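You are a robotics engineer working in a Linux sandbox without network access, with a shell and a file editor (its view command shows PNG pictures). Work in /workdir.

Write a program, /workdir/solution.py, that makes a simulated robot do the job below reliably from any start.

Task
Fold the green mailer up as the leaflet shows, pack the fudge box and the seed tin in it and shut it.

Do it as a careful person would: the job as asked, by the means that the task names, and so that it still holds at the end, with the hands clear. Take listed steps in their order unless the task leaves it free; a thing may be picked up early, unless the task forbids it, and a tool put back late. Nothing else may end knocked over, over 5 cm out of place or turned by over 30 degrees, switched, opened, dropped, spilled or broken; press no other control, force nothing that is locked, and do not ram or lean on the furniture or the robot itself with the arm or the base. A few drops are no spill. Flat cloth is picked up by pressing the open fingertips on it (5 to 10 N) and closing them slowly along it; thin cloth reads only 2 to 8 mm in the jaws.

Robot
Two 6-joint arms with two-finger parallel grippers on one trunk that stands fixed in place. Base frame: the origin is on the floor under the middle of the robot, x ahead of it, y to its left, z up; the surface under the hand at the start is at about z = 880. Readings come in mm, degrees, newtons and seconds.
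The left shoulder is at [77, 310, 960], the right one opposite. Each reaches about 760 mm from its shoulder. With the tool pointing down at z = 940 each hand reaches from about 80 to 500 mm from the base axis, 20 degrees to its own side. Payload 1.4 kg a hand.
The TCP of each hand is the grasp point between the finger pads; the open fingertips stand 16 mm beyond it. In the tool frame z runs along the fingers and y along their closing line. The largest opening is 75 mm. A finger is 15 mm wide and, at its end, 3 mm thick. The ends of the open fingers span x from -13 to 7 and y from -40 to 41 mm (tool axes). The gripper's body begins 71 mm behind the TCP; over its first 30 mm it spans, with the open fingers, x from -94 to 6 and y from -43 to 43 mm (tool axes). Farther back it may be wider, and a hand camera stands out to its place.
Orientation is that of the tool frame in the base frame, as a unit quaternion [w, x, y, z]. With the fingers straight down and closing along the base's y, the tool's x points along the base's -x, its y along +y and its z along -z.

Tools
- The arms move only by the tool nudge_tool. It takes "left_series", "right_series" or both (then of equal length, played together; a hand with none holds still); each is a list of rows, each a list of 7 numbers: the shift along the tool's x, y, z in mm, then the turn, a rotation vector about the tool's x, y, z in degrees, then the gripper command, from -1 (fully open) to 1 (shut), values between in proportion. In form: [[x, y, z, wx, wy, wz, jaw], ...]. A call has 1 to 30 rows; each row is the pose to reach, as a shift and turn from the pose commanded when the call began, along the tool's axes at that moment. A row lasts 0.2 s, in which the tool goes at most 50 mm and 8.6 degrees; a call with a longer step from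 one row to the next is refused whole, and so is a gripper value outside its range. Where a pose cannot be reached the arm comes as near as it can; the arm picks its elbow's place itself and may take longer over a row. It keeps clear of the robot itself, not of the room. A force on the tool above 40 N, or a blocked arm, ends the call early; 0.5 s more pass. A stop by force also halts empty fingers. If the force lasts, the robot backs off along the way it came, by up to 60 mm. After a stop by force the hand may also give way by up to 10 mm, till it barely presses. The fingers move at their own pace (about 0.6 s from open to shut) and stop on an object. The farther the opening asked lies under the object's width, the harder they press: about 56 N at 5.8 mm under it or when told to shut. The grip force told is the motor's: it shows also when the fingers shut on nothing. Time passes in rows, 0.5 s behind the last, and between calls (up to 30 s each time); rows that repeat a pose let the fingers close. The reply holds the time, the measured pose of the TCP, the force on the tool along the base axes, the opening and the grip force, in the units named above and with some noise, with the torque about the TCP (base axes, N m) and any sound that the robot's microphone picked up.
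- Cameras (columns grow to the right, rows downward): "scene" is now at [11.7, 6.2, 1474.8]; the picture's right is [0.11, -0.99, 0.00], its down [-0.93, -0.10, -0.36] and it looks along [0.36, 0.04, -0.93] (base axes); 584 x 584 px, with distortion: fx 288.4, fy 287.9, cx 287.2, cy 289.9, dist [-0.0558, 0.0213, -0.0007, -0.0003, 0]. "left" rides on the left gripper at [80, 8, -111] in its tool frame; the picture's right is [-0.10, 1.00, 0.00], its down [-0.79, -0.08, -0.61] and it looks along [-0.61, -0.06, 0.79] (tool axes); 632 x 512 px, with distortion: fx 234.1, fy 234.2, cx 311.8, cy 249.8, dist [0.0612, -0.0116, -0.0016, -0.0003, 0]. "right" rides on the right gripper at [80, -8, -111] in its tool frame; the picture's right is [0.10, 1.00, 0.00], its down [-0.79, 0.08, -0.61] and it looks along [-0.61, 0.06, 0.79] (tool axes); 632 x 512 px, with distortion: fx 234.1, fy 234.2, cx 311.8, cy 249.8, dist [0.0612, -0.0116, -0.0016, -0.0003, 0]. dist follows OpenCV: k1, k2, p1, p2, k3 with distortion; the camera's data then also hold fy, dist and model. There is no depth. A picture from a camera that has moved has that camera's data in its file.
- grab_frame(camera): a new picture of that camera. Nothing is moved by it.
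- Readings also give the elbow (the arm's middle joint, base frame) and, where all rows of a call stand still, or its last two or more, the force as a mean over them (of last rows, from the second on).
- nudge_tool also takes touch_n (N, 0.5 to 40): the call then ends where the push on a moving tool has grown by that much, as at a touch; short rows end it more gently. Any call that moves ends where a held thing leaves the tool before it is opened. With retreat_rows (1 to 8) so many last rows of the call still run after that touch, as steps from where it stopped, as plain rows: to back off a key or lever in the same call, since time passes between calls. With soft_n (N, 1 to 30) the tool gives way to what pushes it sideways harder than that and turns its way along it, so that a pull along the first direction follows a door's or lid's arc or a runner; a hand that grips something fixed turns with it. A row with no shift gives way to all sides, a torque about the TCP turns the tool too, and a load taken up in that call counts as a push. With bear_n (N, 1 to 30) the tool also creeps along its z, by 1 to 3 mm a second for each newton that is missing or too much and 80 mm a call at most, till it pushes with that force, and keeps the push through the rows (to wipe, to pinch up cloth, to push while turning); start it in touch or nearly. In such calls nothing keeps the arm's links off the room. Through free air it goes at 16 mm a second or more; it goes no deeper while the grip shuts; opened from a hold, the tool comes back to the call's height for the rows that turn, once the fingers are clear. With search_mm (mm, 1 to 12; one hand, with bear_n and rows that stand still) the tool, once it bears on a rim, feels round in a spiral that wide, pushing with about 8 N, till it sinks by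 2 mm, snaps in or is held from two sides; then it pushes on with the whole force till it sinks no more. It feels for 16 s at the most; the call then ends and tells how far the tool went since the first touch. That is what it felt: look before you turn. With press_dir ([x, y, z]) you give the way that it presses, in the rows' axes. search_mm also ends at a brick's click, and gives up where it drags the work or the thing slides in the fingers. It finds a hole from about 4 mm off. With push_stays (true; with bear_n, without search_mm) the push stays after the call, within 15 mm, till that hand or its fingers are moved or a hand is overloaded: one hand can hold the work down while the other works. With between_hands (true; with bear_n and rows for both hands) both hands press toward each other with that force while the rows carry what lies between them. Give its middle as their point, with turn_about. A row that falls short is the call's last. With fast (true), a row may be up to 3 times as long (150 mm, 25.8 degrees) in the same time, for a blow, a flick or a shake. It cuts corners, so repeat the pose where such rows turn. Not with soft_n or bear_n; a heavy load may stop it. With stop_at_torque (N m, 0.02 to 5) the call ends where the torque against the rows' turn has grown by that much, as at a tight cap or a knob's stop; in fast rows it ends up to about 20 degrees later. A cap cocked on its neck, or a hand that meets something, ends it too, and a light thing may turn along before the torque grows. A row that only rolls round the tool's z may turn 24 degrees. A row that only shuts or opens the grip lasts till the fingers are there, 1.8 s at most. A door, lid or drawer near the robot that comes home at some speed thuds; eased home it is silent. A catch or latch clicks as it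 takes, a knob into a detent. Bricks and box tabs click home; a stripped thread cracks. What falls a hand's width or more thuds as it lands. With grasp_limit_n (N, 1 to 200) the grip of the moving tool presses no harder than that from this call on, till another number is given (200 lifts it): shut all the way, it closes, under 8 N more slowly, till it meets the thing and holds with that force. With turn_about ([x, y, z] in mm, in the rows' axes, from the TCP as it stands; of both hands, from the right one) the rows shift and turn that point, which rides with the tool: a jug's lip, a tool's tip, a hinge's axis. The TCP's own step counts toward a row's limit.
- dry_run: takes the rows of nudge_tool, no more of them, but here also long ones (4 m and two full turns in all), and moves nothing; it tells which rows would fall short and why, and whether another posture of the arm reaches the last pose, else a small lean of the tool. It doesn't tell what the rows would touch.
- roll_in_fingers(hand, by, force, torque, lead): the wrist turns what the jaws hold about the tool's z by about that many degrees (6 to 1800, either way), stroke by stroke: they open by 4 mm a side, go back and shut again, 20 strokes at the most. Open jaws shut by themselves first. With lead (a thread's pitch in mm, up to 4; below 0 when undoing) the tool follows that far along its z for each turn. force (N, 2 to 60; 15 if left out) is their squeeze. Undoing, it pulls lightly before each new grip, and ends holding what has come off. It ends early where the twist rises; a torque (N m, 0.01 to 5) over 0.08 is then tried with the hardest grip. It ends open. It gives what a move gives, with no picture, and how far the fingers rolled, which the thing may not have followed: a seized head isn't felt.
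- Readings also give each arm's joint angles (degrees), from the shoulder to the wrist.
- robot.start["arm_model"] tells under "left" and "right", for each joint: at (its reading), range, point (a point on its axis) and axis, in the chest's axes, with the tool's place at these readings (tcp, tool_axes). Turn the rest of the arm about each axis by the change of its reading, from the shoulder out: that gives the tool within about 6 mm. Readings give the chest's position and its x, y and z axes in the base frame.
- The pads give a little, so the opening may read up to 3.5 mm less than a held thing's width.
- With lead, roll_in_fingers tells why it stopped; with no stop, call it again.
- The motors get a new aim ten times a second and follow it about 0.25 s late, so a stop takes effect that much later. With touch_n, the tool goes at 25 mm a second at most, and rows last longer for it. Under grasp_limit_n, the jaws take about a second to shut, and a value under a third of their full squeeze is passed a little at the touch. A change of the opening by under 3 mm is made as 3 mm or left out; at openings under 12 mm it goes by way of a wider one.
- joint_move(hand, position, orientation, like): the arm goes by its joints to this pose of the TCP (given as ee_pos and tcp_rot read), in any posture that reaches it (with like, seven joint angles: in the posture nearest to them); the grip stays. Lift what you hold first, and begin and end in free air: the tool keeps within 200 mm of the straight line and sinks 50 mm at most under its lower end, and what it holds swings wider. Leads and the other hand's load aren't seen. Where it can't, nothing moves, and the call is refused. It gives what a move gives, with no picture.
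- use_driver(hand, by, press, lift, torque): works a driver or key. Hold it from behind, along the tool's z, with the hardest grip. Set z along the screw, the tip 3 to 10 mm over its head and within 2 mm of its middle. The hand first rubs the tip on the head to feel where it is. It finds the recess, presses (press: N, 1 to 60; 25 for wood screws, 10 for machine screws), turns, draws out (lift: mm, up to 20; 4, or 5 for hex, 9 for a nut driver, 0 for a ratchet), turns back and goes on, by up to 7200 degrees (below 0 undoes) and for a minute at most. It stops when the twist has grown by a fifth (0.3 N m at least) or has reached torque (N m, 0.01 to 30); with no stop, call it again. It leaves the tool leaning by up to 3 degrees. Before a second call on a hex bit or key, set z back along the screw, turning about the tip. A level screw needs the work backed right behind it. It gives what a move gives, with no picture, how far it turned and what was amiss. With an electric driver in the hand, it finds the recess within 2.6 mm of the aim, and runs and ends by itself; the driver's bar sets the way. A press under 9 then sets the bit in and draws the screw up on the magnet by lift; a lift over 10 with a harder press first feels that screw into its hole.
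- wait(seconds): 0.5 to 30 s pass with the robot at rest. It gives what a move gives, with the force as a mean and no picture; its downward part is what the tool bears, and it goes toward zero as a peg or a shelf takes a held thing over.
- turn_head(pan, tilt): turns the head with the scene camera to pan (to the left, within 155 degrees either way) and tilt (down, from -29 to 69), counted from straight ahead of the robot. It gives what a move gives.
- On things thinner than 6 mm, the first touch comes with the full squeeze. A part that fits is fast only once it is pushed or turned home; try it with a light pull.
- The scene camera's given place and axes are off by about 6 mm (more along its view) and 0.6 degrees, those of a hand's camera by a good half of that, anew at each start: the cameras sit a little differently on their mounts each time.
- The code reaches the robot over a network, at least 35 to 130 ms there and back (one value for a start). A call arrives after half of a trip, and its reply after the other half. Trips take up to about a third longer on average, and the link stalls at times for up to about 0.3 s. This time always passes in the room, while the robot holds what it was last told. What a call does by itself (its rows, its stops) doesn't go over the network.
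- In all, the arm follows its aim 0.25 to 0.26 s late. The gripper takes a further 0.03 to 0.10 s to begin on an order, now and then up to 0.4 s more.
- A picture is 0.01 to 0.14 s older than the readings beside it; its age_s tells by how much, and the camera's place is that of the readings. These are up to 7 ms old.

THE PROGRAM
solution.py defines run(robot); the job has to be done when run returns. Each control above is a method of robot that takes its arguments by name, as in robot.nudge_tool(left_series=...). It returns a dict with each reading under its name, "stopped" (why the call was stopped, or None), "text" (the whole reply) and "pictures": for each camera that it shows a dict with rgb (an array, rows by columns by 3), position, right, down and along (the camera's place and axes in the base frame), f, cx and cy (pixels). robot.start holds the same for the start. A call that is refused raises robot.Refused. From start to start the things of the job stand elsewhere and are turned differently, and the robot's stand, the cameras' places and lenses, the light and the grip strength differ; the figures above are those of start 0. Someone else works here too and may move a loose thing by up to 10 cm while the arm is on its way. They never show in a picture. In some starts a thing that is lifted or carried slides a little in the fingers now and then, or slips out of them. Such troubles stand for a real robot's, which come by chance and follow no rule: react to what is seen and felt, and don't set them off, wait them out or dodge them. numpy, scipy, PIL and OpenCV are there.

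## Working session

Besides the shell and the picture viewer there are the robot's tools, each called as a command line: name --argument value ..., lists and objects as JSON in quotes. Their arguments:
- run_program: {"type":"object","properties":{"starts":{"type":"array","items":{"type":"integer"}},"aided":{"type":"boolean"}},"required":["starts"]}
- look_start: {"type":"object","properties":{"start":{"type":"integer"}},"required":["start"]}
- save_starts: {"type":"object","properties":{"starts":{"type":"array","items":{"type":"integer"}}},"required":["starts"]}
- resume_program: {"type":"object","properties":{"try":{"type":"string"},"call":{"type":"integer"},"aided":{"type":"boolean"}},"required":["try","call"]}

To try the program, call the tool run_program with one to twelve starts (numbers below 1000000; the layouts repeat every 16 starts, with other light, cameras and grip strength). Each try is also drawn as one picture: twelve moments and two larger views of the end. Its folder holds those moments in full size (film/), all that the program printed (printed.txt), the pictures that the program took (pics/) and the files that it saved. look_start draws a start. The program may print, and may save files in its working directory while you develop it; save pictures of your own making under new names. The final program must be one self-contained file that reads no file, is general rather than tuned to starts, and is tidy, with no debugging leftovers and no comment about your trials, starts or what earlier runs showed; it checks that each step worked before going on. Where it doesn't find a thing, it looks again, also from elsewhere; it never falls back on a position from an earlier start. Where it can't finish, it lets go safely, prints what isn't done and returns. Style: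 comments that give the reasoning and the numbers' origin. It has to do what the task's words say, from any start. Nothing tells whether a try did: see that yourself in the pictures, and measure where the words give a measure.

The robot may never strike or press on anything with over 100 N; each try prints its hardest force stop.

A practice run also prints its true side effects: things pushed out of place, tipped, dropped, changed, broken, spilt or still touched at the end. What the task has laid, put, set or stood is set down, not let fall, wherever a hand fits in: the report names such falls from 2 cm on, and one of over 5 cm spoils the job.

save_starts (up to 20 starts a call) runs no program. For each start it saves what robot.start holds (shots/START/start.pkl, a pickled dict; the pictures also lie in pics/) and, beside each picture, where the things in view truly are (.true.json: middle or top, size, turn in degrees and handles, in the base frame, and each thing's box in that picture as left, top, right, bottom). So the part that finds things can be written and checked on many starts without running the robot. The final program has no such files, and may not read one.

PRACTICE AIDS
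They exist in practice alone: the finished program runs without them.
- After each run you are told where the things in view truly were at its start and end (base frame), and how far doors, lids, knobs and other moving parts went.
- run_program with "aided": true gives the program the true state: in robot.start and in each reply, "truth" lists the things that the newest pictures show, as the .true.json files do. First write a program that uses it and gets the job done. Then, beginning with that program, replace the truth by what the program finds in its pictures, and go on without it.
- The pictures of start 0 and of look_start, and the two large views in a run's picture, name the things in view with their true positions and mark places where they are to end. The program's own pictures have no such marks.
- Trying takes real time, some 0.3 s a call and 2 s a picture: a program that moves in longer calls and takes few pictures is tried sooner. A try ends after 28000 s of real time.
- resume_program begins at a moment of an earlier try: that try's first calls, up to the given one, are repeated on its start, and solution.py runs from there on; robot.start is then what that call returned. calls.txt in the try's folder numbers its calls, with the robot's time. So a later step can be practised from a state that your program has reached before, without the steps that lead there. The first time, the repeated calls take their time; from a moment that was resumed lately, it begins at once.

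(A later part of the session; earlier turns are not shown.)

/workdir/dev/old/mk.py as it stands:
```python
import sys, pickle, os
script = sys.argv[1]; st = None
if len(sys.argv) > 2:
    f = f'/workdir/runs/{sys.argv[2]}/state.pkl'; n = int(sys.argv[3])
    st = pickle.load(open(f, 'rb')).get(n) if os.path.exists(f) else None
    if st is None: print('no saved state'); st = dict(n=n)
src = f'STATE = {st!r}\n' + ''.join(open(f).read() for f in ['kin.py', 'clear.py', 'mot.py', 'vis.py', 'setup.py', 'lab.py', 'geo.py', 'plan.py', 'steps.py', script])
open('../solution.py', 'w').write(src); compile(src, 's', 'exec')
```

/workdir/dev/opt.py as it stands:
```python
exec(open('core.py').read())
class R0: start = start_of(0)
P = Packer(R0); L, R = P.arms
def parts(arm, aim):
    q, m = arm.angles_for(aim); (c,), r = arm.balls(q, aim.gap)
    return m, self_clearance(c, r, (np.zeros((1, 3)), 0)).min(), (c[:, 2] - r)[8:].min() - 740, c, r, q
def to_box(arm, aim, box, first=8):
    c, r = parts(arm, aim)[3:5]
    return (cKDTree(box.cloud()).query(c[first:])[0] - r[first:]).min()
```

```bash
cd /workdir; cat src/e_motion.py; cat dev/x1.py; cat dev/wrap.py; cat dev/mk.py
```

```text
# ------------------------------------------------------------------------------------ motion

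def plan_route(arm, first, last, room):
    """Rows of joint angles from first to last that keep the hand's balls 28 mm from everything,
    or less near the two ends. room gives each ball's clearance for rows of angles."""
    lever = np.array([7, 7, 6, 5, 3.5, 2.5])  # mm that a degree of each joint moves the hand
    at_first, at_last = room(np.array([first, last]))

    def trace(via, step):
        corners = np.vstack([first, via, last])
        way = np.cumsum(np.r_[0, np.linalg.norm(np.diff(corners, axis=0) * lever, axis=1) + 1e-6])
        along = np.linspace(0, way[-1], int(way[-1] / step) + 3)
        return np.column_stack([np.interp(along, way, q) for q in corners.T]), along

    def judge(via):
        angles, along = trace(via, 22)
        gain = 0.2 * along[:, None]
        wanted = np.minimum(28, np.minimum(at_first + gain, at_last + gain[::-1]))
        short = np.maximum(wanted - room(angles), 0).max(1)
        return along[-1] + 2 * (short**2).sum(), short.max(), via

    # Three corners are shaken at random: now as detours of the tool, now as small changes.
    rng = np.random.default_rng(0)
    ends = arm.chain([first, last])[0]
    cost, short, via = judge(first + np.outer([.2, .5, .8], last - first))
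    for k in range(1200):
        if short < 4 and (k == 0 or k > 330):
            break
        if k % 400 < 120:
            shares = np.sort(rng.choice([0, .25, .5, .75, 1], 3))
            detours = rng.uniform([-130, -60, 0], [40, 60, 150]) * rng.random((3, 1))
            trial = [arm.solve(shift(d) @ between(*ends, s))[0] for s, d in zip(shares, detours)]
        else:
            corners = np.vstack([first, via, last])
            straighter = ((corners[:-2] + corners[2:]) / 2 - via) * rng.random(6)
            shake = rng.normal(size=6) * rng.choice([12, 35, 90]) / lever
            trial = via + (shake if k % 2 else straighter) * rng.choice([0, .5, 1], size=(3, 1))
        cost, short, via = min((cost, short, via), judge(np.clip(trial, arm.LOW + 4, arm.HIGH - 4)),
                               key=lambda verdict: verdict[0])
    if short > 18:
        raise Trouble(f'there is no free way for the {arm.name} hand')
    return trace(via, 4)[0]


class Body:
    """The robot: moves its two arms round the mailer and takes its pictures."""

    def __init__(self, robot):
        self.robot, self.reply = robot, robot.start
        self.left, self.right = self.arms = [Arm(name, robot.start) for name in ('left', 'right')]
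        self.scene_error = np.eye(4)
        # Until it is found, only the height counts: that of an ordinary table.
        self.box = Box(level(400, 150, 740, -90), {})

    def other(self, arm):
        return self.right if arm is self.left else self.left

    def width(self, arm):
        return self.reply[arm.name + '_width']

    def picture(self, camera):
        return View(self.robot.grab_frame(camera=camera)['pictures'][camera])

    def view(self, arm=None):
        """A picture of an arm's camera or of the scene camera, from where that truly is."""
        view = self.picture(arm.name if arm else 'scene')
        view.pose = arm.true_camera(view.pose) if arm else view.pose @ self.scene_error
        return view

    def ease(self, stance):
        """The least room that the aims of a stance (by arm) leave: degrees to a joint's limit, or
        mm to the robot itself, or from the table to all of the hand behind the fingers."""
        rooms, balls = [], {arm: (np.zeros((1, 3)), 0) for arm in self.arms}
        for arm, aim in stance.items():
            angles, margin = arm.angles_for(aim)
            (centres,), radii = arm.balls(angles, aim.gap)
            balls[arm] = centres, radii
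            rooms += [margin - 5, (centres[:, 2] - radii)[8:].min() - self.box.pose[2, 3]]
        return min(rooms + [self_clearance(*balls[arm], balls[self.other(arm)]).min()
                            for arm in stance])

    def choose(self, options, stances):
        """The first option whose stances leave ample room, or else the one that leaves most."""
        best, most = None, -5  # the balls are about 5 mm bigger than the hand
        for option in options:
            room = np.inf
            for stance in stances(option):
                room = min(room, self.ease(stance))
                if room <= most:
                    break
            else:
                best, most = option, room
                if most > 10:
                    break
        if best is None:
            raise Trouble('it is out of reach')
        return best

    def play(self, rows, **options):
        """Send rows of aims (by arm); the shorter series holds its last aim."""
        count = max(map(len, rows.values()))
        rows = {arm: aims + aims[-1:] * (count - len(aims)) for arm, aims in rows.items()}
        commands = {arm: [arm.command_for(aim) for aim in aims] for arm, aims in rows.items()}
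        for first in range(0, count, 30):
            part = range(first, min(first + 30, count))
            self.reply = self.robot.nudge_tool(**options, **{
                arm.name + '_series': [[*to_six(inv(arm.command) @ commands[arm][k]).tolist(),
                                        float(1 - 2 * rows[arm][k].gap / OPEN)] for k in part]
                for arm in rows})
            for arm in rows:
                arm.aim, arm.command = rows[arm][part[-1]], commands[arm][part[-1]]
            if self.reply['stopped'] or 'out of reach' in self.reply['text']:
                # The robot now counts its rows from where the hands have got to.
                for arm in rows:
                    arm.command, arm.adrift = arm.read(self.reply), True
                    arm.aim = Aim(arm.true_pose(arm.command), arm.aim.gap)
                # Jaws that slide along a panel look to the robot as if they had lost it.
                slid = re.search(r'row (\d+) .*held thing left', self.reply['text'])
                if not slid:
                    raise Trouble(self.reply['stopped'] or 'a hand fell short of its aim')
                done = first + int(slid[1]) - 1
                return self.move({arm: aims[done:] for arm, aims in rows.items()}, **options)

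    def move(self, ways, step=20, swing=7, hold=0, **options):
        """Take each arm straight through its aims, by at most step mm and swing degrees in a row
        (0.2 s), and stay for hold rows. An aim's opening is asked for all the way to it."""
        rows = {arm: [] for arm in ways}
        for arm, aims in ways.items():
            for last, aim in zip([arm.aim] + aims, aims):
                span = apart(arm.command_for(last), arm.command_for(aim))
                count = int((span / [step, swing]).max()) + 1
                rows[arm] += [Aim(between(last.pose, aim.pose, share), aim.gap,
                                  last.force + share * (aim.force - last.force))
                              for share in np.arange(1, count + 1) / count]
        count = max(map(len, rows.values())) + hold
        self.play({arm: aims + aims[-1:] * (count - len(aims)) for arm, aims in rows.items()},
                  **options)

    def travel(self, arm, goal, load=()):
        """Take a hand through free air to a goal. load: balls that cover what it carries."""
        cloud = cKDTree(self.box.cloud()[::3])
        other = self.other(arm)
        (others,), other_radii = other.balls(other.solve(other.aim.pose)[0], other.aim.gap)
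        gap = max(self.width(arm), goal.gap)

        def room(angles):
            centres, radii = arm.balls(angles, gap, load)
            # Besides the mailer: the goods on the table (30 mm high), and the room to the right
            # of the table and behind the work, where the counter and the leaflet stand.
            to_things = np.min([cloud.query(centres, distance_upper_bound=90)[0],
                                centres[..., 2] - self.box.pose[2, 3] - 30,
                                to_block(centres, [-999, -999, 0], [999, -470, 960]),
                                to_block(centres, [680, -999, 0], [999, 999, 1000])], axis=0)
            to_self = self_clearance(centres, radii, (others[::2], other_radii[::2]))
            return np.minimum(to_things - radii, to_self + 13)

        arm.command_for(goal)  # raises if it is out of reach
        poses = arm.chain(plan_route(arm, arm.solve(arm.aim.pose)[0], arm.solve(goal.pose)[0],
                                     room))[0]
        # Fast rows of up to 70 mm and 17 degrees, with a soft start and end.
        way = np.cumsum([0] + [(apart(*pair) / [70, 17]).max() for pair in zip(poses, poses[1:])])
        time = np.linspace(0, 1, int(way[-1] * 1.25) + 3)[1:-1]
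        stations = way[-1] * (0.55 * time + 0.45 * (1 - np.cos(np.pi * time)) / 2)
        rows = [Aim(poses[k], goal.gap) for k in np.searchsorted(way, stations)]
        self.play({arm: rows + [goal] * 2}, fast=True)
        if arm.adrift:
            # Only this call takes a pose outright, so it brings the two commands together again.
            x, y, z, w = Rotation.from_matrix(arm.command[:3, :3]).as_quat().tolist()
            self.reply = self.robot.joint_move(
                hand=arm.name, position=arm.command[:3, 3].tolist(), orientation=[w, x, y, z],
                like=self.reply[arm.name + '_joint angles'])
            arm.adrift = False

    def release(self, arm, gap=38):
        """Stop pressing, open the jaws and draw the hand back along its fingers."""
        loose = Aim(arm.aim.pose, max(gap, arm.aim.gap))
        back, up = self.choose([(60, 5), (45, 25), (20, 50), (0, 5)],
                               lambda way: [{arm: loose.withdrawn(*way)}])
        self.move({arm: [loose] * 3 + [loose.withdrawn(back, up)]}, step=25, grasp_limit_n=200)


FINE = 0.3
def experiment(s):
    arm, holder = s.right, s.left
    def on_arc(lean, azimuth, pitch, angle, force, off=0, drop=0):
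        pad = apply(folded('front', {'front': angle}), (40, -131, 0)); jaws = turn(U, pitch)
        tip = pad + OPEN / 2 * jaws[:, 1] + [0, -off, (7 if azimuth else 13) * sind(lean) - drop]
        return s.aim(arm, tip, jaws @ leaning(lean, 0, azimuth), OPEN, force * V)
    hold = lambda f=0: s.aim(holder, (0, 45, CARD + 2), leaning(30, 5, -90), 0, (0, -f, -24))
    s.approach(holder, lambda: hold().withdrawn(0, 45)); s.move({holder: [hold().withdrawn(0, 3), hold()]})
    s.approach(arm, lambda: on_arc(28, 180, 6, 0, 0, 9, -45))
    for lean, az, pitch, f in ((28, 180, 6, 7.5), (28, 180, 6, 12), (28, 180, 15, 12), (8, 180, 6, 12), (28, 180, 2, 12)):
        log('--', lean, az, pitch, f); A = lambda *a, **k: on_arc(lean, az, pitch, *a, **k)
        s.move({arm: [A(0, 0, 8, -8), A(0, 0, 6, 4)]}, step=15)
        s.move({arm: [A(0, 2, drop=4), A(0, f, drop=4)], holder: [hold(f / 2)]}, step=9, hold=1)
        for a in (2, 5, 9, 14): s.move({arm: [A(a, f, drop=1)]}, step=8)
        s.move({arm: [A(14, 0, 10)], holder: [hold()]}, step=15)

# ======================================================================== development wrapper
import builtins, pickle, sys, time, zlib, base64, traceback
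np.set_printoptions(precision=1, suppress=True, linewidth=250)
NAMES = {'front wall': 'front', 'back wall': 'back', 'lid': 'lid', 'tuck flap': 'flap'}
for _w in ('left', 'right'):
    NAMES.update({f'{_w} {k}': f'{_w} {k}' for k in ('front ear', 'back ear', 'outer wall', 'wall top', 'inner wall')}); NAMES[f'{_w} lid wing'] = f'{_w} wing'
SHORT = {n: ''.join(w[0] for w in n.split()).upper() if ' ' in n else n[:2].upper() for n in PANELS}
def log(*a):
    with open('log.txt', 'a') as f: builtins.print(*a, file=f)
def print(*a): log('!!', *a); builtins.print(*a)
FINE = 1.5
def ints(v): return '[' + ' '.join(f'{x:.1f}' if FINE < 1 else str(int(round(x))) for x in v) + ']'

class Spy:
    def __init__(s, robot):
        s.robot, s.start, s.Refused, s.n, s.p = robot, robot.start, robot.Refused, 0, None
        s.ang, s.shown, s.things, s.t, s.pending = {}, {}, {}, robot.start['t'], None; s.note(robot.start)
    def note(s, r):
        s.t = r.get('t', s.t); s.fresh = set()
        for t in r.get('truth', []):
            s.things[t['name']] = t
            if 'now' in t and t['name'][13:] in NAMES: s.ang[NAMES[t['name'][13:]]] = t['now']; s.fresh.add(NAMES[t['name'][13:]])
    def flush(s):
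        if not s.pending: return
        (n, where, r, hands), s.pending = s.pending, None; p = s.p; Mi = inv(p.box.pose); out = f'[{n} {r["t"]:.0f}] {where}'
        for arm in p.arms:
            if arm.name in hands:
                at = apply(Mi @ arm.true_pose(arm.read(r)), TIP * Z)
                out += f" {arm.name[0]}{ints(at)} d{ints(apply(Mi @ arm.aim.pose, TIP * Z) - at)} F{ints(Mi[:3, :3] @ r[arm.name + '_force'])} w{r[arm.name + '_width']:.1f}"
        m = s.things.get('green mailer')
        if m:
            ms = f" M{ints(m['centre'])}{m['yaw']:.0f}".replace('.0', '') + (f"/{m['tilt']}" if m.get('tilt') else '')
            if ms != s.__dict__.get('ms'): out += ms; s.ms = ms
        for k, a in s.ang.items():
            if abs(a - s.shown.get(k, 0)) > FINE: out += f' {SHORT[k]}={a:.{int(FINE < 1)}f}'; s.shown[k] = a
        log(out)
        extra = [l for l in r['text'].split('\n') if not l.startswith(('t:', 'stops so far', 'left_', 'right_', 'chest', 'head', 'truth')) and 'joints allow' not in l]
        if extra: log('   >>', ' | '.join(extra)[:330])
    def __getattr__(s, name):
        def call(**k):
            s.flush(); f = sys._getframe(1); chain = []
            while f and f.f_code.co_name != 'run':
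                if f.f_code.co_name not in ('play', 'move', 'step', '<lambda>', 'call'): chain.append(f'{f.f_code.co_name}:{f.f_lineno}' if not chain else f.f_code.co_name)
                f = f.f_back
            try: r = getattr(s.robot, name)(**k)
            except s.Refused as e: log('   REFUSED', name, chain, e); raise
            finally: s.n += 1
            s.note(r)
            if name != 'grab_frame': s.pending = (s.n, '<'.join(chain[:2]), r, [h for h in ('left', 'right') if h + '_series' in k or k.get('hand') == h])
            return r
        return call

class Dev(Packer):
    def picture(s, camera):
        v = super().picture(camera); v.tag = (s.robot.n, camera); return v
    def view(s, arm=None):
        v = super().view(arm); s.taken.append((v.tag, v.pose.copy())); return v
    def look(s):
        s.taken = []; before, seen = s.box, s.seen; t0 = time.time(); super().look(); r = s.robot; m = r.things.get('green mailer')
        where = sys._getframe(1).f_code.co_name; out = f'   look {r.n} {where} moved{to_six(inv(before.pose) @ s.box.pose)[[0, 1, 5]]}'
        if m: out += f" err{to_six(inv(level(*m['centre'][:2], 740, m['yaw'])) @ s.box.pose)[[0, 1, 5]]}"
        for k in PANELS:
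            if before.folds.get(k, 0) != seen.get(k, 0) or (m and abs(s.fold(k) - r.ang.get(k, 0)) > 5): out += f' {SHORT[k]}={s.fold(k):.0f}/{r.ang.get(k, 0):.0f}'
        log(out + f' {time.time() - t0:.0f}s')
        s.looks.append(dict(n=r.n, where=where, views=s.taken, pose=before.pose, folds=before.folds, seen=seen, truth=dict(r.ang), M=m, out=tuple(s.box), things={k: r.things.get(k) for k in GOODS}))
        pickle.dump(s.looks, open('looks.pkl', 'wb'))
    def save(s, k):
        d = dict(k=k, n=s.robot.n, arms=[dict(errors=a.errors, command=a.command, mount=a.mount, aim=tuple(a.aim), adrift=a.adrift) for a in s.arms], box=tuple(s.box), ang=dict(s.robot.ang),
                 rest={n: v for n, v in s.__dict__.items() if n not in ('robot', 'reply', 'left', 'right', 'arms', 'box', 'table', 'looks', 'states', 'taken')}, table=(s.table.centre, np.clip(s.table.map, 0, 60).astype(np.uint8)), t=s.robot.t)
        s.states[k] = d; pickle.dump(s.states, open('state.pkl', 'wb'))
    def load(s, d):
        for a, e in zip(s.arms, d['arms']): a.__dict__.update(e); a.aim = Aim(*e['aim'])
        s.box = Box(*d['box']); s.__dict__.update(d['rest']); s.table = Table.__new__(Table); s.table.centre, s.table.map = d['table'][0], d['table'][1].astype(np.float32)
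        s.robot.n = d['n']; s.robot.ang = {**d['ang'], **s.robot.ang}; s.robot.shown = dict(s.robot.ang)

def run(robot):
    spy = Spy(robot); first = 0
    if STATES:
        states = pickle.loads(zlib.decompress(base64.b64decode(STATES)))
        d = min(states, key=lambda d: np.abs(d['arms'][0]['command'][:3, 3] - robot.start['left_ee_pos']).sum() + abs(d['t'] - robot.start['t']) * 10)
        spy.start = dict(robot.start, pictures={h: dict(right=U, down=V, along=Z, position=Z) for h in ('left', 'right')})
    p = spy.p = Dev(spy); p.looks, p.states, p.taken = [], {}, []
    try:
        if STATES: p.load(d); first = d['k']
        else:
            p.get_ready(); spy.flush(); m = spy.things.get('green mailer')
            log('CAL', *[a.errors.round(1).tolist() for a in p.arms], m and to_six(inv(level(*m['centre'][:2], 740, m['yaw'])) @ p.box.pose))
        if 'experiment' in globals(): experiment(p); spy.flush(); return
        for k, step in enumerate(p.steps()):
            if first <= k <= LAST:
                spy.flush(); log(f'== {k} {step[0]} from call {spy.n} t={spy.t:.0f}'); p.save(k); p.step(*step)
        spy.flush(); log(f'== {LAST + 1} end from call {spy.n} t={spy.t:.0f}'); p.save(LAST + 1)
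    except Exception as e:
        spy.flush(); log('FAILED', traceback.format_exc().splitlines()[-1], [f'{f.name}:{f.lineno}' for f in traceback.extract_tb(e.__traceback__)][1:])
"""mk.py final | mk.py LAST [try:step ...]"""
import sys, glob, pickle, zlib, base64
src = ''.join(open(f).read() + '\n' for f in sorted(glob.glob('/workdir/src/[a-z]_*.py')))
import re
src = re.sub(r'\n{4,}', '\n\n\n', src).rstrip() + '\n'
if sys.argv[1] != 'final':
    states = []
    extra = ''.join(open(a).read() for a in sys.argv[2:] if a.endswith('.py'))
    for a in [a for a in sys.argv[2:] if not a.endswith('.py')]:
        t, k = a.split(':'); d = pickle.load(open(f'/workdir/runs/{t}/state.pkl', 'rb'))[int(k)]; states.append(d); print(t, 'call', d['n'])
    blob = base64.b64encode(zlib.compress(pickle.dumps(states))).decode() if states else ''
    src += open('/workdir/dev/wrap.py').read() + f'\nLAST = {int(sys.argv[1])}\nSTATES = {blob!r}\n' + extra
compile(src, 's', 'exec'); open('/workdir/solution.py', 'w').write(src)
```

```bash
cd /workdir; sed -n 288,345p src/f_job.py
```

```text
        self.approach(arm, lambda: self.aim(arm, (215, 30, 65), back_axes))
        for wall, sign, axes in (('back', 1, back_axes), ('front', -1, front_axes)):
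            def behind(angle, force=0, radius=50):
                name = f'right {wall} ear'
                return self.push(arm, name, {name: angle}, (105 + radius, 86 * sign), axes, force)

            self.expect({f'{arm.name} {wall} ear': 82})
            self.move({arm: [behind(-18, radius=88), behind(-18)]
                       + [behind(angle, 1 + angle / 160) for angle in range(5, 166, 20)]},
                      step=45, swing=8, hold=7)
            self.move({arm: [behind(angle) for angle in (135, 105, 75)]
                       + [self.aim(arm, (190, -20, 45), front_axes)]}, step=45, swing=8)

    def fold_left_ears(self):
        self.hold_front(self.right, self.free_site(390, 130))
        self.fold_ears(self.left)
        self.release(self.right)

    def fold_right_ears(self):
        self.hold_front(self.left)
        self.fold_ears(self.right)
        self.release(self.left)

    def at_side(self, arm, u, z, lean, gap=0, force=(0, 0)):
        """An aim in the cross-section of a side wall, with the jaws closing in that plane. The
        gripper's body points toward the lid, so it is tilted away from it."""
        return self.aim(arm, (u, -20, z), turn(V, lean) @ leaning(0, 18, -90), gap,
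                        (force[0], 0, force[1]))

    def astride_side(self, arm, inner, outer, force):
        """The same, given by the places (u, z) of the two fingertips."""
        du, dz = np.subtract(outer, inner)
        return self.at_side(arm, *np.add(inner, outer) / 2, np.degrees(np.arctan2(-dz, du)),
                            np.hypot(du, dz), force)

    def raise_side(self, arm, grip, roll, pitch, height):
        """The other hand tips the mailer by its grip; a finger goes under the side at this height
        and stands it up, and the jaws take it between them."""
        holder = self.other(arm)
        self.approach(arm, lambda: self.at_side(arm, 268, height + 35, 52))
        self.move({arm: [self.at_side(arm, 265, height, 52)],
                   holder: [self.tilted(holder, grip, roll, pitch)]}, step=30, hold=1)
        self.move({arm: [self.at_side(arm, 222, height, 52)]})
        arc = [self.at_side(arm, 108.4 + 112 * cosd(angle) + 4 * sind(angle),
                            1.5 + 112 * sind(angle) - 4 * cosd(angle), 52 - max(angle - 70, 0) / 4,
                            force=(-sind(angle), cosd(angle)))
               for angle in (12 + height / 3, 28, 42, 56, 70, 85, 98)]
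        self.expect({f'{arm.name} outer wall': 90, f'{arm.name} wall top': 28,
                     f'{arm.name} inner wall': 15})
        self.move({arm: arc, holder: [self.tilted(holder, grip, 0, pitch).pressing(-8 * Z)]}, step=30)
        self.move({arm: [self.astride_side(arm, (73, 100), (118, 56), (-1.5, -1))],
                   holder: [self.tilted(holder, grip, 0, -0.4 * pitch).pressing(-5 * Z)]}, step=12)

    def roll_over(self, arm):
        """The outer finger backs the wall, the inner one rolls its top over the ears. Squeezed at
        its foot, the inner wall's tabs click into the slots of the base."""
        self.expect({f'{arm.name} {name}': angle for name, angle in (
            ('front ear', 90), ('back ear', 90), ('wall top', 81), ('inner wall', 99))})
```

```bash
cd /workdir; cat src/d_vision.py; cat dev/fake.py; cat dev/o5.py; ls dev dev/old runs | head -150
```

```text
# ------------------------------------------------------------------------------------ vision

# (G - R) / (G + R + 20) is about 0.2 on the card, -0.14 on the wood and 0 on the grey robot,
# in light and in shade. An edge between card and wood is therefore never the robot's.
GREEN, WOOD = 0.08, -0.045


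def camera_pose(picture):
    axes = np.array([picture['right'], picture['down'], picture['along']], float).T
    return pose(Rotation.from_matrix(axes).as_matrix(), picture['position'])


class View:
    """A picture and the pose of the camera that took it."""

    def __init__(self, picture):
        self.rgb = picture['rgb'].astype(np.float32)
        self.pose = camera_pose(picture)
        self.focal = np.array([picture['f'], picture['fy']])
        self.centre = np.array([picture['cx'], picture['cy']])
        self.lens = picture['dist']
        red, green, blue = np.moveaxis(self.rgb, 2, 0)
        self.green = gaussian_filter((green - red) / (green + red + 20), 0.6)
        # The goods are told by comparing with the wood, which takes out light and colour cast. The
        # cream box has 2.4 times its blue (the board 1.2), the tin 1.4 to 3 times its yellowness.
        wood, yellow = self.green < WOOD, (green - blue) / (green + blue + 20)
        self.goods = {'fudge box': blue > 1.6 * np.median(blue[wood]),
                      'seed tin': (yellow > 1.3 * np.median(yellow[wood])) & (self.green < 0.03)}
        self.votes = (self.green > GREEN).astype(np.float32) - (self.green < WOOD)

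    def project(self, points, camera=None):
        c = apply(inv(self.pose if camera is None else camera), points)
        depth = np.maximum(c[..., 2], 20)
        x, y = c[..., 0] / depth, c[..., 1] / depth
        k1, k2, p1, p2, k3 = self.lens
        r2 = np.minimum(x * x + y * y, 4)  # the polynomial folds back outside the picture
        radial = 1 + r2 * (k1 + r2 * (k2 + r2 * k3))
        return self.centre + self.focal * np.stack(
            [x * radial + 2 * p1 * x * y + p2 * (r2 + 2 * x * x),
             y * radial + p1 * (r2 + 2 * y * y) + 2 * p2 * x * y], -1)

    def from_above(self, image, centre, cell, count):
        """An image of this view as it falls on the level plane through centre (rows along y)."""
        steps = np.arange(-count, count + 1) * cell
        x, y = np.meshgrid(steps, steps)
        pixels = self.project(centre + np.stack([x, y, 0 * x], -1)).astype(np.float32)
        return cv2.remap(image, pixels[..., 0], pixels[..., 1], cv2.INTER_LINEAR)

    def mask(self, box):
        mask = np.zeros(self.green.shape, np.uint8)
        for frame, panel in zip(box.frames(), PANELS.values()):
            rim = self.project(apply(frame, panel.rim))
            cv2.fillPoly(mask, [np.round(rim * 8).astype(np.int32)], 1, shift=3)
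        return mask

    def agreement(self, box):
        """Green pixels less wood pixels inside the box's outline, as square mm at its distance."""
        scale = np.linalg.norm(box.pose[:3, 3] - self.pose[:3, 3]) / self.focal[0]
        return float(self.votes[self.mask(box) > 0].sum()) * scale**2

    def outline(self, box, reach):
        """Match the box's outline with steps from green to wood within reach pixels of it.
        Returns, for each match, its panel, its point on it, the pixel and the normal there."""
        rows = []
        for k, (frame, panel) in enumerate(zip(box.frames(), PANELS.values())):
            # Cut edges are brown, so the green ends at the rim of the face that the camera sees.
            facing = np.sign(apply(inv(frame), self.pose[:3, 3])[2] - CARD / 2)
            rim = panel.rim + facing * CARD / 2 * Z
            pixel = self.project(apply(frame, rim))
            along = self.project(apply(frame, rim + panel.along)) - pixel
            normal = facing * along[:, ::-1] * [-1, 1]
            normal /= np.linalg.norm(normal, axis=1, keepdims=True) + 1e-9
            ahead = apply(inv(self.pose) @ frame, rim)[:, 2] > 40
            rows.append(np.column_stack([np.full(len(rim), k), rim, pixel, normal])[ahead])
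        rows = np.vstack(rows)

        def scan(image, rows, steps, **options):
            at = rows[:, None, 4:6] + rows[:, None, 6:] * steps[:, None]
            return map_coordinates(image, [at[..., 1], at[..., 0]], **options)

        covered = scan(self.mask(box), rows, np.array([-3, 2.5, 4.5]), order=0, cval=2)
        rows = rows[(covered == [1, 0, 0]).all(1)]
        steps = np.arange(-reach - 3, reach + 3.1, 0.5)
        g = scan(self.green, rows, steps, order=1)
        is_edge = (g[:, :-12] > GREEN) & (np.minimum(g[:, 12:], g[:, 9:-3]) < WOOD)
        drop, steps = (g[:, 4:-8] - g[:, 8:-4]) * is_edge, steps[6:-6]
        best = (drop * (1 - 0.3 * np.abs(steps) / reach)).argmax(1)
        # The middle of the drop, to a fraction of a pixel.
        weight = np.maximum(drop - drop[np.arange(len(rows)), best, None] / 2, 0)
        weight *= np.abs(steps - steps[best, None]) < 2
        found = (drop.max(1) > 0.05) & (best > 0) & (best < len(steps) - 1)
        rows, weight = rows[found], weight[found]
        pixel = rows[:, 4:6] + rows[:, 6:] * (weight @ steps / weight.sum(1))[:, None]
        return rows[:, 0].astype(int), rows[:, 1:4], pixel, rows[:, 6:]


def search(view, votes, start, faces, half, angles, cell):
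    """Slide a thing from the pose start by up to half mm and turn it by each angle, for the best
    match of its faces with the votes (1 on it, -1 beside it). Returns score and pose."""
    eye, centre = view.pose[:3, 3], start[:3, 3]
    size, extra = int(1.2 * np.abs(np.vstack(faces)).max() / cell) + 8, int(half / cell)
    seen = view.from_above(votes, centre, cell, size + extra)
    best = (-1, start)
    for angle in angles:
        trial = start @ level(0, 0, 0, angle)
        shape = np.zeros((2 * size + 1,) * 2, np.uint8)
        for face in faces:
            rays = apply(trial, face) - eye
            cast = eye + rays * (centre[2] - eye[2]) / rays[:, 2:] - centre
            cv2.fillPoly(shape, [np.round((cast[:, :2] / cell + size) * 8).astype(np.int32)], 1,
                         shift=3)
        template = 2 * shape.astype(np.float32) - cv2.dilate(shape, np.ones((11, 11)))
        scores = cv2.matchTemplate(seen, template, cv2.TM_CCORR) / np.abs(template).sum()
        _, score, _, (i, j) = cv2.minMaxLoc(scores)
        if score > best[0]:
            best = (score, shift([(i - extra) * cell, (j - extra) * cell, 0]) @ trial)
    return best


def search_box(view, box, half, angles, cell=5):
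    faces = [apply(folded(name, box.folds), panel.corners) for name, panel in PANELS.items()]
    score, found = search(view, view.votes, box.pose, faces, half, angles, cell)
    return score, Box(found, box.folds)


def fit_box(views, box, slide, bends, slack, reaches=(12, 8, 5, 3, 3)):
    """Fit the box's outline to the views. slide (mm, mm, degrees), bends (degrees, by crease) and
    slack (mm, degrees) say how far box, creases and cameras may be from where they are thought
    to be. The views' poses are corrected in place. Returns the box, the number of matches and the
    covariance of the last camera's pose."""
    names = list(bends)
    spread = np.concatenate([slide, list(bends.values()), np.tile(np.repeat(slack, 3), len(views))])
    cameras = [view.pose for view in views]
    x = np.zeros(len(spread))

    def unpack(x):
        p = x * spread
        folds = {name: box.folds.get(name, 0) + d for name, d in zip(names, p[3:])}
        nudges = p[3 + len(names):].reshape(-1, 6)
        return box.slid(*p[:3]).bent(folds), [C @ from_six(d) for C, d in zip(cameras, nudges)]

    def misses(x):
        trial, poses = unpack(x)
        frames = np.array(trial.frames())
        out = []
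        for view, camera, (panel, point, pixel, normal) in zip(views, poses, matches):
            points = np.einsum('nij,nj->ni', frames[panel, :3, :3], point) + frames[panel, :3, 3]
            out.append(((view.project(points, camera) - pixel) * normal).sum(1))
        return np.concatenate(out)

    fitted = box
    for reach in reaches:
        matches = [view.outline(fitted, reach) for view in views]
        miss = misses(x)
        slopes = np.column_stack([(misses(x + 1e-3 * e) - miss) / 1e-3 for e in np.eye(len(x))])
        step = np.zeros(len(x))
        for _ in range(6):
            # Neighbouring matches err together, so each counts as good to 1.5 pixels only.
            weight = 1 / (1 + ((miss + slopes @ step) / (reach / 4))**2) / 1.5**2
            information = (slopes.T * weight) @ slopes + np.eye(len(x))
            step = -np.linalg.solve(information, (slopes.T * weight) @ miss + x)
        x += step
        fitted, poses = unpack(x)
        for view, camera in zip(views, poses):
            view.pose = camera
    covariance = np.linalg.inv(information) * np.outer(spread, spread)
    return fitted, int((np.abs(misses(x)) < 1.5).sum()), covariance[-6:, -6:]


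def track(views, box, expected):
    """The box as the views (the scene's first) show it now. expected names the creases that were
    worked on, with the angle that each should have."""
    def agreement(trial):
        return sum(view.agreement(trial) for view in views)

    before, box = box, box.bent(expected)
    # It normally moves by a few mm, but someone may have pushed it by up to 100 mm.
    here = search_box(views[0], box, 5, [0])[0]
    score, found = search_box(views[0], box, 120, np.arange(-24, 25, 4))
    if score > here + 0.06:
        box = found
    for name, goal in expected.items():
        # Try every angle that the crease can have been left at; where the pictures are silent,
        # 3 square mm a degree decide for the expected one.
        low, high = sorted([before.folds.get(name, 0), goal])
        angles = np.arange(low - 6, high + 19, 4)
        scores = [agreement(box.bent({name: a})) - 3 * abs(a - goal) for a in angles]
        box = box.bent({name: angles[np.argmax(scores)]})
    bends = {name: 8 if name in expected else 2.5 for name in PANELS if name != 'base'}
    return fit_box(views, box, (8, 8, 3), bends, (1, 0.15))[0]


GOODS = {'fudge box': np.array([105, 50, 20]), 'seed tin': np.array([80, 52, 19])}
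BOARD = 9  # height of the board that the goods lie on


def find_good(view, name, near, half):
    """The pose of a good's middle, at the height of the pose near and within half mm of it."""
    own = view.goods[name].astype(np.uint8)
    # The print on the lids is some 4 mm wide; fill it in.
    blot = int(6 * view.focal[0] / np.linalg.norm(near[:3, 3] - view.pose[:3, 3])) // 2 * 2 + 3
    votes = 2 * cv2.morphologyEx(own, cv2.MORPH_CLOSE, np.ones((blot, blot))).astype(np.float32) - 1
    face = [GOODS[name] * [(.5, .5, 0), (-.5, .5, 0), (-.5, -.5, 0), (.5, -.5, 0)]]
    rough = search(view, votes, near, face, half, np.arange(-90, 90, 10), 4)[1]
    score, found = search(view, votes, rough, face, 9, np.arange(-9, 10, 1.5), 1.5)
    return found if score > 0.5 else None


class Table:
    """Where the table top is bare or lies under the mailer, as the scene camera shows it."""

    CELL, COUNT = 4, 180

    def __init__(self, view, box):
        self.centre = box.pose[:3, 3]
        wood = (view.green < WOOD) & ~np.any(list(view.goods.values()), axis=0)
        bare = view.from_above(wood | view.mask(box), self.centre, self.CELL, self.COUNT)
        # Knots in the wood and blurred edges are narrower than any thing.
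        bare = cv2.morphologyEx(bare, cv2.MORPH_CLOSE, np.ones((5, 5)))
        # The robot's shoulder plate hides what is nearer than x = 225. Nothing stands there.
        bare[:, :self.COUNT + int((225 - self.centre[0]) / self.CELL)] = 1
        self.map = cv2.distanceTransform(bare, cv2.DIST_L2, 5) * self.CELL

    def room(self, points):
        """The least distance from these points to another thing or to the table's edge."""
        cells = (points - self.centre)[:, 1::-1] / self.CELL + self.COUNT
        return map_coordinates(self.map, cells.T, order=1).min()


FINGERTIPS = np.array([[5.9, -39.4, 15], [5.9, 39.4, 15]])  # the open tips as the camera sees them


def find_fingertips(views, mount):
    """Pixels of the two tips: what stays grey in all views while the table behind it changes."""
    colour = np.mean([np.abs(view.rgb[..., 1] - view.rgb[..., 0]) for view in views], 0)
    tips = []
    for guess in views[0].project(FINGERTIPS, mount):
        left, top = np.round(guess).astype(int) - 16
        patch = cv2.resize(colour[top:top + 33, left:left + 33], None, fx=4, fy=4)
        grey = patch < np.percentile(patch, [5, 70]).mean()
        labels = cv2.connectedComponents(grey.astype(np.uint8))[1]
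        ys, xs = np.nonzero(labels == np.bincount(labels[grey]).argmax())
        tips.append([left + (xs[ys < ys.min() + 8].mean() + 0.5) / 4 - 0.5,
                     top + ys.min() / 4 - 0.5])
    return np.array(tips)


def calibrate(shots, box):
    """Find each arm's errors from its camera's views of the flat blank and of its own fingertips.
    shots maps an arm to its views. Returns the blank as both arms together place it."""
    sightings, tips = [], {}
    for arm, views in shots.items():
        tips[arm] = find_fingertips(views, arm.mount)
        for view in views:
            read = view.pose
            found = search_box(view, box, 70, np.arange(-8, 9, 2), cell=4)[1]
            view.pose = box.pose @ inv(found.pose) @ read
            _, count, covariance = fit_box([view], box, (0, 0, 0), {}, (15, 4), (14, 8, 4, 3, 3))
            if count > 90:
                # No arm model is better than about 0.5 mm and 0.1 degrees.
                covariance += np.diag(np.repeat([0.5, 0.1], 3)**2)
                weight = np.linalg.cholesky(np.linalg.inv(covariance)).T
                sightings.append((arm, read, inv(view.pose) @ box.pose, weight))
        if sum(sighting[0] is arm for sighting in sightings) < 2:
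            raise Trouble(f'the {arm.name} camera does not see the blank well enough')

    def misses(x):
        out = [x]
        for arm, errors in zip(shots, x[4:].reshape(-1, 15)):
            arm.errors = errors * arm.SPREAD
            seen = shots[arm][0].project(FINGERTIPS, arm.mount @ from_six(arm.errors[9:]))
            out.append((seen - tips[arm]).ravel() / 0.5)
        for arm, read, blank_in_camera, weight in sightings:
            out.append(weight @ to_six(blank_in_camera @ inv(blank(x)) @ arm.true_camera(read)))
        return np.concatenate(out)

    def blank(x):
        return box.pose @ level(*x[:4] * [30, 30, 30, 5])

    x = least_squares(misses, np.zeros(4 + 15 * len(shots)), loss='soft_l1', f_scale=2).x
    misses(x)  # leaves the best errors in the arms
    return Box(blank(x), {})


"""Reach check: the job on a perfect kinematic robot.  fake.py [-v] starts..."""
exec(open('core.py').read())
import sys, traceback
from multiprocessing import Pool
LOUD = '-v' in sys.argv
def things(st):
    tr = json.load(open(glob.glob(f'/workdir/shots/{st}/pics/*scene.true.json')[0])); tr = tr if isinstance(tr, list) else tr['things']; return {t['name']: t for t in tr}
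class Robot:
    class Refused(Exception): pass
    def __init__(s, st): s.start = start_of(st); s.t = 0
    def nudge_tool(s, fast=False, grasp_limit_n=None, **k):
        for name, rows in k.items():
            P = [np.eye(4)] + [from_six(np.array(r[:6])) for r in rows]
            worst = np.max([apart(A, B) for A, B in zip(P, P[1:])], 0) / (3 if fast else 1)
            if (worst > [50, 8.6]).any() or max(abs(r[6]) for r in rows) > 1: OUT.append(f'   ROW TOO LONG {caller()} {worst} {max(abs(r[6]) for r in rows)}')
        s.t += len(rows) * .2 + .6
        return dict(s.start, stopped=None, text='', left_width=5, right_width=5)
    def joint_move(s, **k): return dict(s.start)
def caller():
    f = sys._getframe(1); chain = []
    while f and f.f_code.co_name != 'one':
        if f.f_code.co_name not in ('play', 'move', 'step', '<lambda>', 'nudge_tool'): chain.append(f'{f.f_code.co_name}:{f.f_lineno}')
        f = f.f_back
    return '<'.join(chain[:3])
class Fake(Packer):
    def look(s): s.seen = s.box.folds
    def view(s, arm=None): return None
    def width(s, arm): return 50 if arm.aim.gap == 0 and 'pack' in caller() else max(arm.aim.gap, 2)
    def find(s, name): return s.goods[name]
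    def play(s, rows, **o):
        n = max(map(len, rows.values())); res = []
        for k in range(n):
            st = {a: rows[a][min(k, len(rows[a]) - 1)] if a in rows else a.aim for a in s.arms}; B = {}; r = {}
            for a, aim in st.items(): q, m = a.angles_for(aim); (c,), rad = a.balls(q, aim.gap); B[a] = (c, rad); r[a.name[0] + 'joint'] = m; r[a.name[0] + 'table'] = (c[:, 2] - rad)[8:].min() - 740
            for a in rows: r[a.name[0] + 'plate'] = self_clearance(*B[a], (np.zeros((1, 3)), 0)).min()
            r['arms'] = (np.linalg.norm(B[s.left][0][:, None] - B[s.right][0], axis=2) - B[s.left][1][:, None] - B[s.right][1]).min() - 38
            res.append({k: v for k, v in r.items() if k == 'arms' or k[0] in [a.name[0] for a in rows]})
        low = {k: round(min(r[k] for r in res)) for k in res[0]}; low = {k: v for k, v in low.items() if v < LIMIT}
        if low: OUT.append(f'   {caller()} {low}')
        return super().play(rows, **o)
    def free_site(s, *a, **k):
        site = super().free_site(*a, **k); OUT.append(f'   site {site[:2, 3]} {yaw_of(site):.0f}'); return site
LIMIT = 8 if LOUD else 2
def one(st):
    global OUT, find_good
    OUT = [f'#### {st}']; T = things(st); p = Fake(Robot(st)); m = T['green mailer']; t0 = time.time()
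    p.goods = {n: level(*T[n]['centre'], T[n]['yaw']) for n in GOODS}; find_good = lambda v, n, near, half: p.goods[n]
    blank = Box(level(*m['centre'][:2], 740, m['yaw']), {})
    fs = sorted(glob.glob(f'/workdir/runs/047_start{st}/pics/*scene.png')); v = View(pic(fs[1]) if fs else start_of(st)['pictures']['scene'])
    v.pose = blank.pose @ inv(search_box(v, blank, 40, np.arange(-4, 5), 3)[1].pose) @ v.pose
    p.table = Table(v, blank)
    if st in (14, 15): p.table.map[:] = 50
    try:
        for a in p.arms: p.park(a)
        p.box = blank
        if '-c' in sys.argv:
            for a in p.arms:
                for aim in p.viewpoints(a): p.travel(a, aim)
                p.park(a)
        for what, action, done in p.steps():
            action()
            for a in p.arms: p.watch(a)
            if LOUD: OUT.append(f'  {what} t={p.robot.t:.0f}')
    except Exception as e: OUT.append(f'   FAILED {e!r} {[f"{f.name}:{f.lineno}" for f in traceback.extract_tb(e.__traceback__)][1:]}')
    OUT[0] += f' t={p.robot.t:.0f} cpu={time.time() - t0:.0f}'
    return '\n'.join(OUT)
if __name__ == '__main__':
    with Pool(os.cpu_count()) as pool:
        for o in pool.imap(one, [int(a) for a in sys.argv[1:] if a[0] != '-']): print(o)
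exec(open('opt.py').read())
from multiprocessing import Pool
import sys
LAY = {0:(352,92,-76),1:(369,151,-92),2:(428,110,-31),3:(331,84,-59),4:(484,166,-62),5:(310,138,-79),6:(430,118,-112),7:(334,149,-77),8:(329,183,-98),10:(365,118,-105),11:(336,166,-106),12:(440,82,-68),13:(466,216,-88),14:(367,2,-93),15:(346,95,-83)}
def on_arc(arm, u, lean, azimuth, yaw, angle, force=7.5, off=0, drop=0):
    radius = np.interp(angle, [40, 80], [64.5, 53]); gap = np.interp(angle, [70, 110], [OPEN, 22])
    pad = apply(folded('front', {'front': angle}), (u, -66.5 - radius, 0))
    axes = turn(Z, yaw) @ turn(U, 6)
    tip = pad + axes @ V * gap / 2 + [0, -off, 6 * sind(lean) - drop]
    toward = [0, sind(max(angle, 90)), cosd(max(angle, 90))]
    return P.aim(arm, tip, axes @ leaning(lean, 0, azimuth), gap, force * np.array(toward))
def one(st):
    P.box = Box(level(*LAY[st][:2], 740, LAY[st][2]), {}); out = [f'## {st} {LAY[st]}']
    F = {}; H = {}
    for arm in (L, R):
        for u, lean, az, yaw in product((40, 80), (28, 40), (0, 180), (-25, 0, 25)):
            ps = [parts(arm, on_arc(arm, u, lean, az, yaw, *a)) for a in ((0, 0, 9, -45), (0, 0, 6, 5), (60,), (100,), (130,), (155,))]
            w = np.min([p[:3] for p in ps], 0)
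            if w.min() > -5: F[arm.name[0], u, lean, az, yaw] = (w, ps)
        for u, v, lu, lv, az in product((5, -35), (45,), (30, 45), (-30, -15, 5), range(-180, 180, 45)):
            aim = P.press_base(arm, u, v, leaning(lu, lv, az)); p = parts(arm, aim); w = np.minimum(p[:3], parts(arm, aim.withdrawn(0, 45))[:3])
            if w.min() > 3: H[arm.name[0], u, v, lu, lv, az] = (w, p)
    res = {}
    for f, (wf, ps) in F.items():
        c = np.vstack([p[3] for p in ps]); r = np.concatenate([p[4] for p in ps])
        for h, (wh, p) in H.items():
            if h[0] == f[0] or abs(h[1] + f[1]) > 45: continue
            room = (np.linalg.norm(c[:, None] - p[3], axis=2) - r[:, None] - p[4]).min() - 38
            res[f, h] = min(room, wf.min(), wh.min())
    out.append(str({f: int(w.min()) for f, (w, _) in F.items()}))
    for k in sorted(res, key=lambda k: -(min(res[k], 10) - 0.1 * abs(k[0][1] + k[1][1])))[:4]: out.append(f'   {k} {res[k]:.0f}')
    return out, res
if __name__ == '__main__':
    with Pool(2) as pool: r = pool.map(one, LAY)
    pickle.dump(dict(zip(LAY, [x[1] for x in r])), open('o3.pkl', 'wb'))
    res = dict(zip(LAY, [x[1] for x in r])); keys = set().union(*res.values()); best = {st: -9 for st in LAY}
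    for st in LAY: k = max(res[st], key=res[st].get); print(st, k, int(res[st][k]))
    for _ in range(7):
        k = max(keys, key=lambda k: sum(min(max(best[st], res[st].get(k, -9)), 14) for st in LAY) - abs(k[0][4]) / 10)
        best = {st: max(best[st], res[st].get(k, -9)) for st in LAY}; print(k, {st: int(res[st][k]) for st in LAY if res[st].get(k, -9) > 5})
    print({st: int(b) for st, b in best.items()})
    print('holders'); hs = {k[1][1:] for k in keys}; bf = {st: {} for st in LAY}
    for st in LAY:
        for (f, h), v in res[st].items(): bf[st][f] = max(bf[st].get(f, -9), v)
    sc = lambda H: sum(min(14, max([-9] + [v - abs(f[4]) / 10 for (f, h), v in res[st].items() if h[2:] in H])) for st in LAY)
    H = []
    for _ in range(3): H.append(max({h[1:] for h in hs}, key=lambda h: sc(H + [h]))); print(H, sc(H))
    for st in LAY: print(st, sorted([(int(v), f, h[3:]) for (f, h), v in res[st].items() if h[2:] in H[:2]], key=lambda r: -min(r[0], 12) + abs(r[1][4]) / 10)[:3])
dev:
c1.pkl
c2.pkl
c5.pkl
c6.pkl
c7.pkl
camlib.py
clear.py
core.py
ed.py
fake.py
fing.py
fit0.pkl
fit0.py
fit1.py
fviews.pkl
g1.py
g2.py
g3.py
g4.py
geo.py
k1.pkl
k1.py
k2.py
kin.py
lab.py
lg
mk.py
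mont.py
mot.py
o1.py
o2.py
o3.pkl
o3.py
o4.py
o5.py
o6.py
o7.py
o8.py
o9.py
off.py
old
opt.py
plan.py
plan_views.py
probe1.py
probe2.py
setup.py
steps.py
stiff.py
tips.py
top.py
vis.py
wrap.py
x1.py

dev/old:
c1.py
c2.py
c3.py
c4.py
c5.py
c6.py
c7.py
c8.py
c9.py
e1.py
e10.py
e11.py
e12.py
e13.py
e14.py
e15.py
e16.py
e17.py
e18.py
e19.py
e2.py
e20.py
e21.py
e22.py
e23.py
e24.py
e25.py
e26.py
e27.py
e28.py
e29.py
e3.py
e30.py
e31.py
e32.py
e33.py
e34.py
e35.py
e36.py
e37.py
e4.py
e5.py
e6.py
e7.py
e8.py
e9.py
mk.py
p1.py
p10.py
p11.py
p12.py
p13.py
p14.py
p2.py
p3.py
p4.py
p5.py
p6.py
p7.py
p8.py
p9.py
t1.py
t2.py
t3.py
t4.py
t5.py
t6.py
t7.py

runs:
002_start0
003_start0
003_start12
004_start0
005_start0
006_start0
006_start12
006_start13
006_start4
007_start0
008_start0
009_start0
010_start0
011_start0
012_start0
013_start0
014_start0
015_start0
016_start0
017_start0
018_start0
019_start0
020_start0
```

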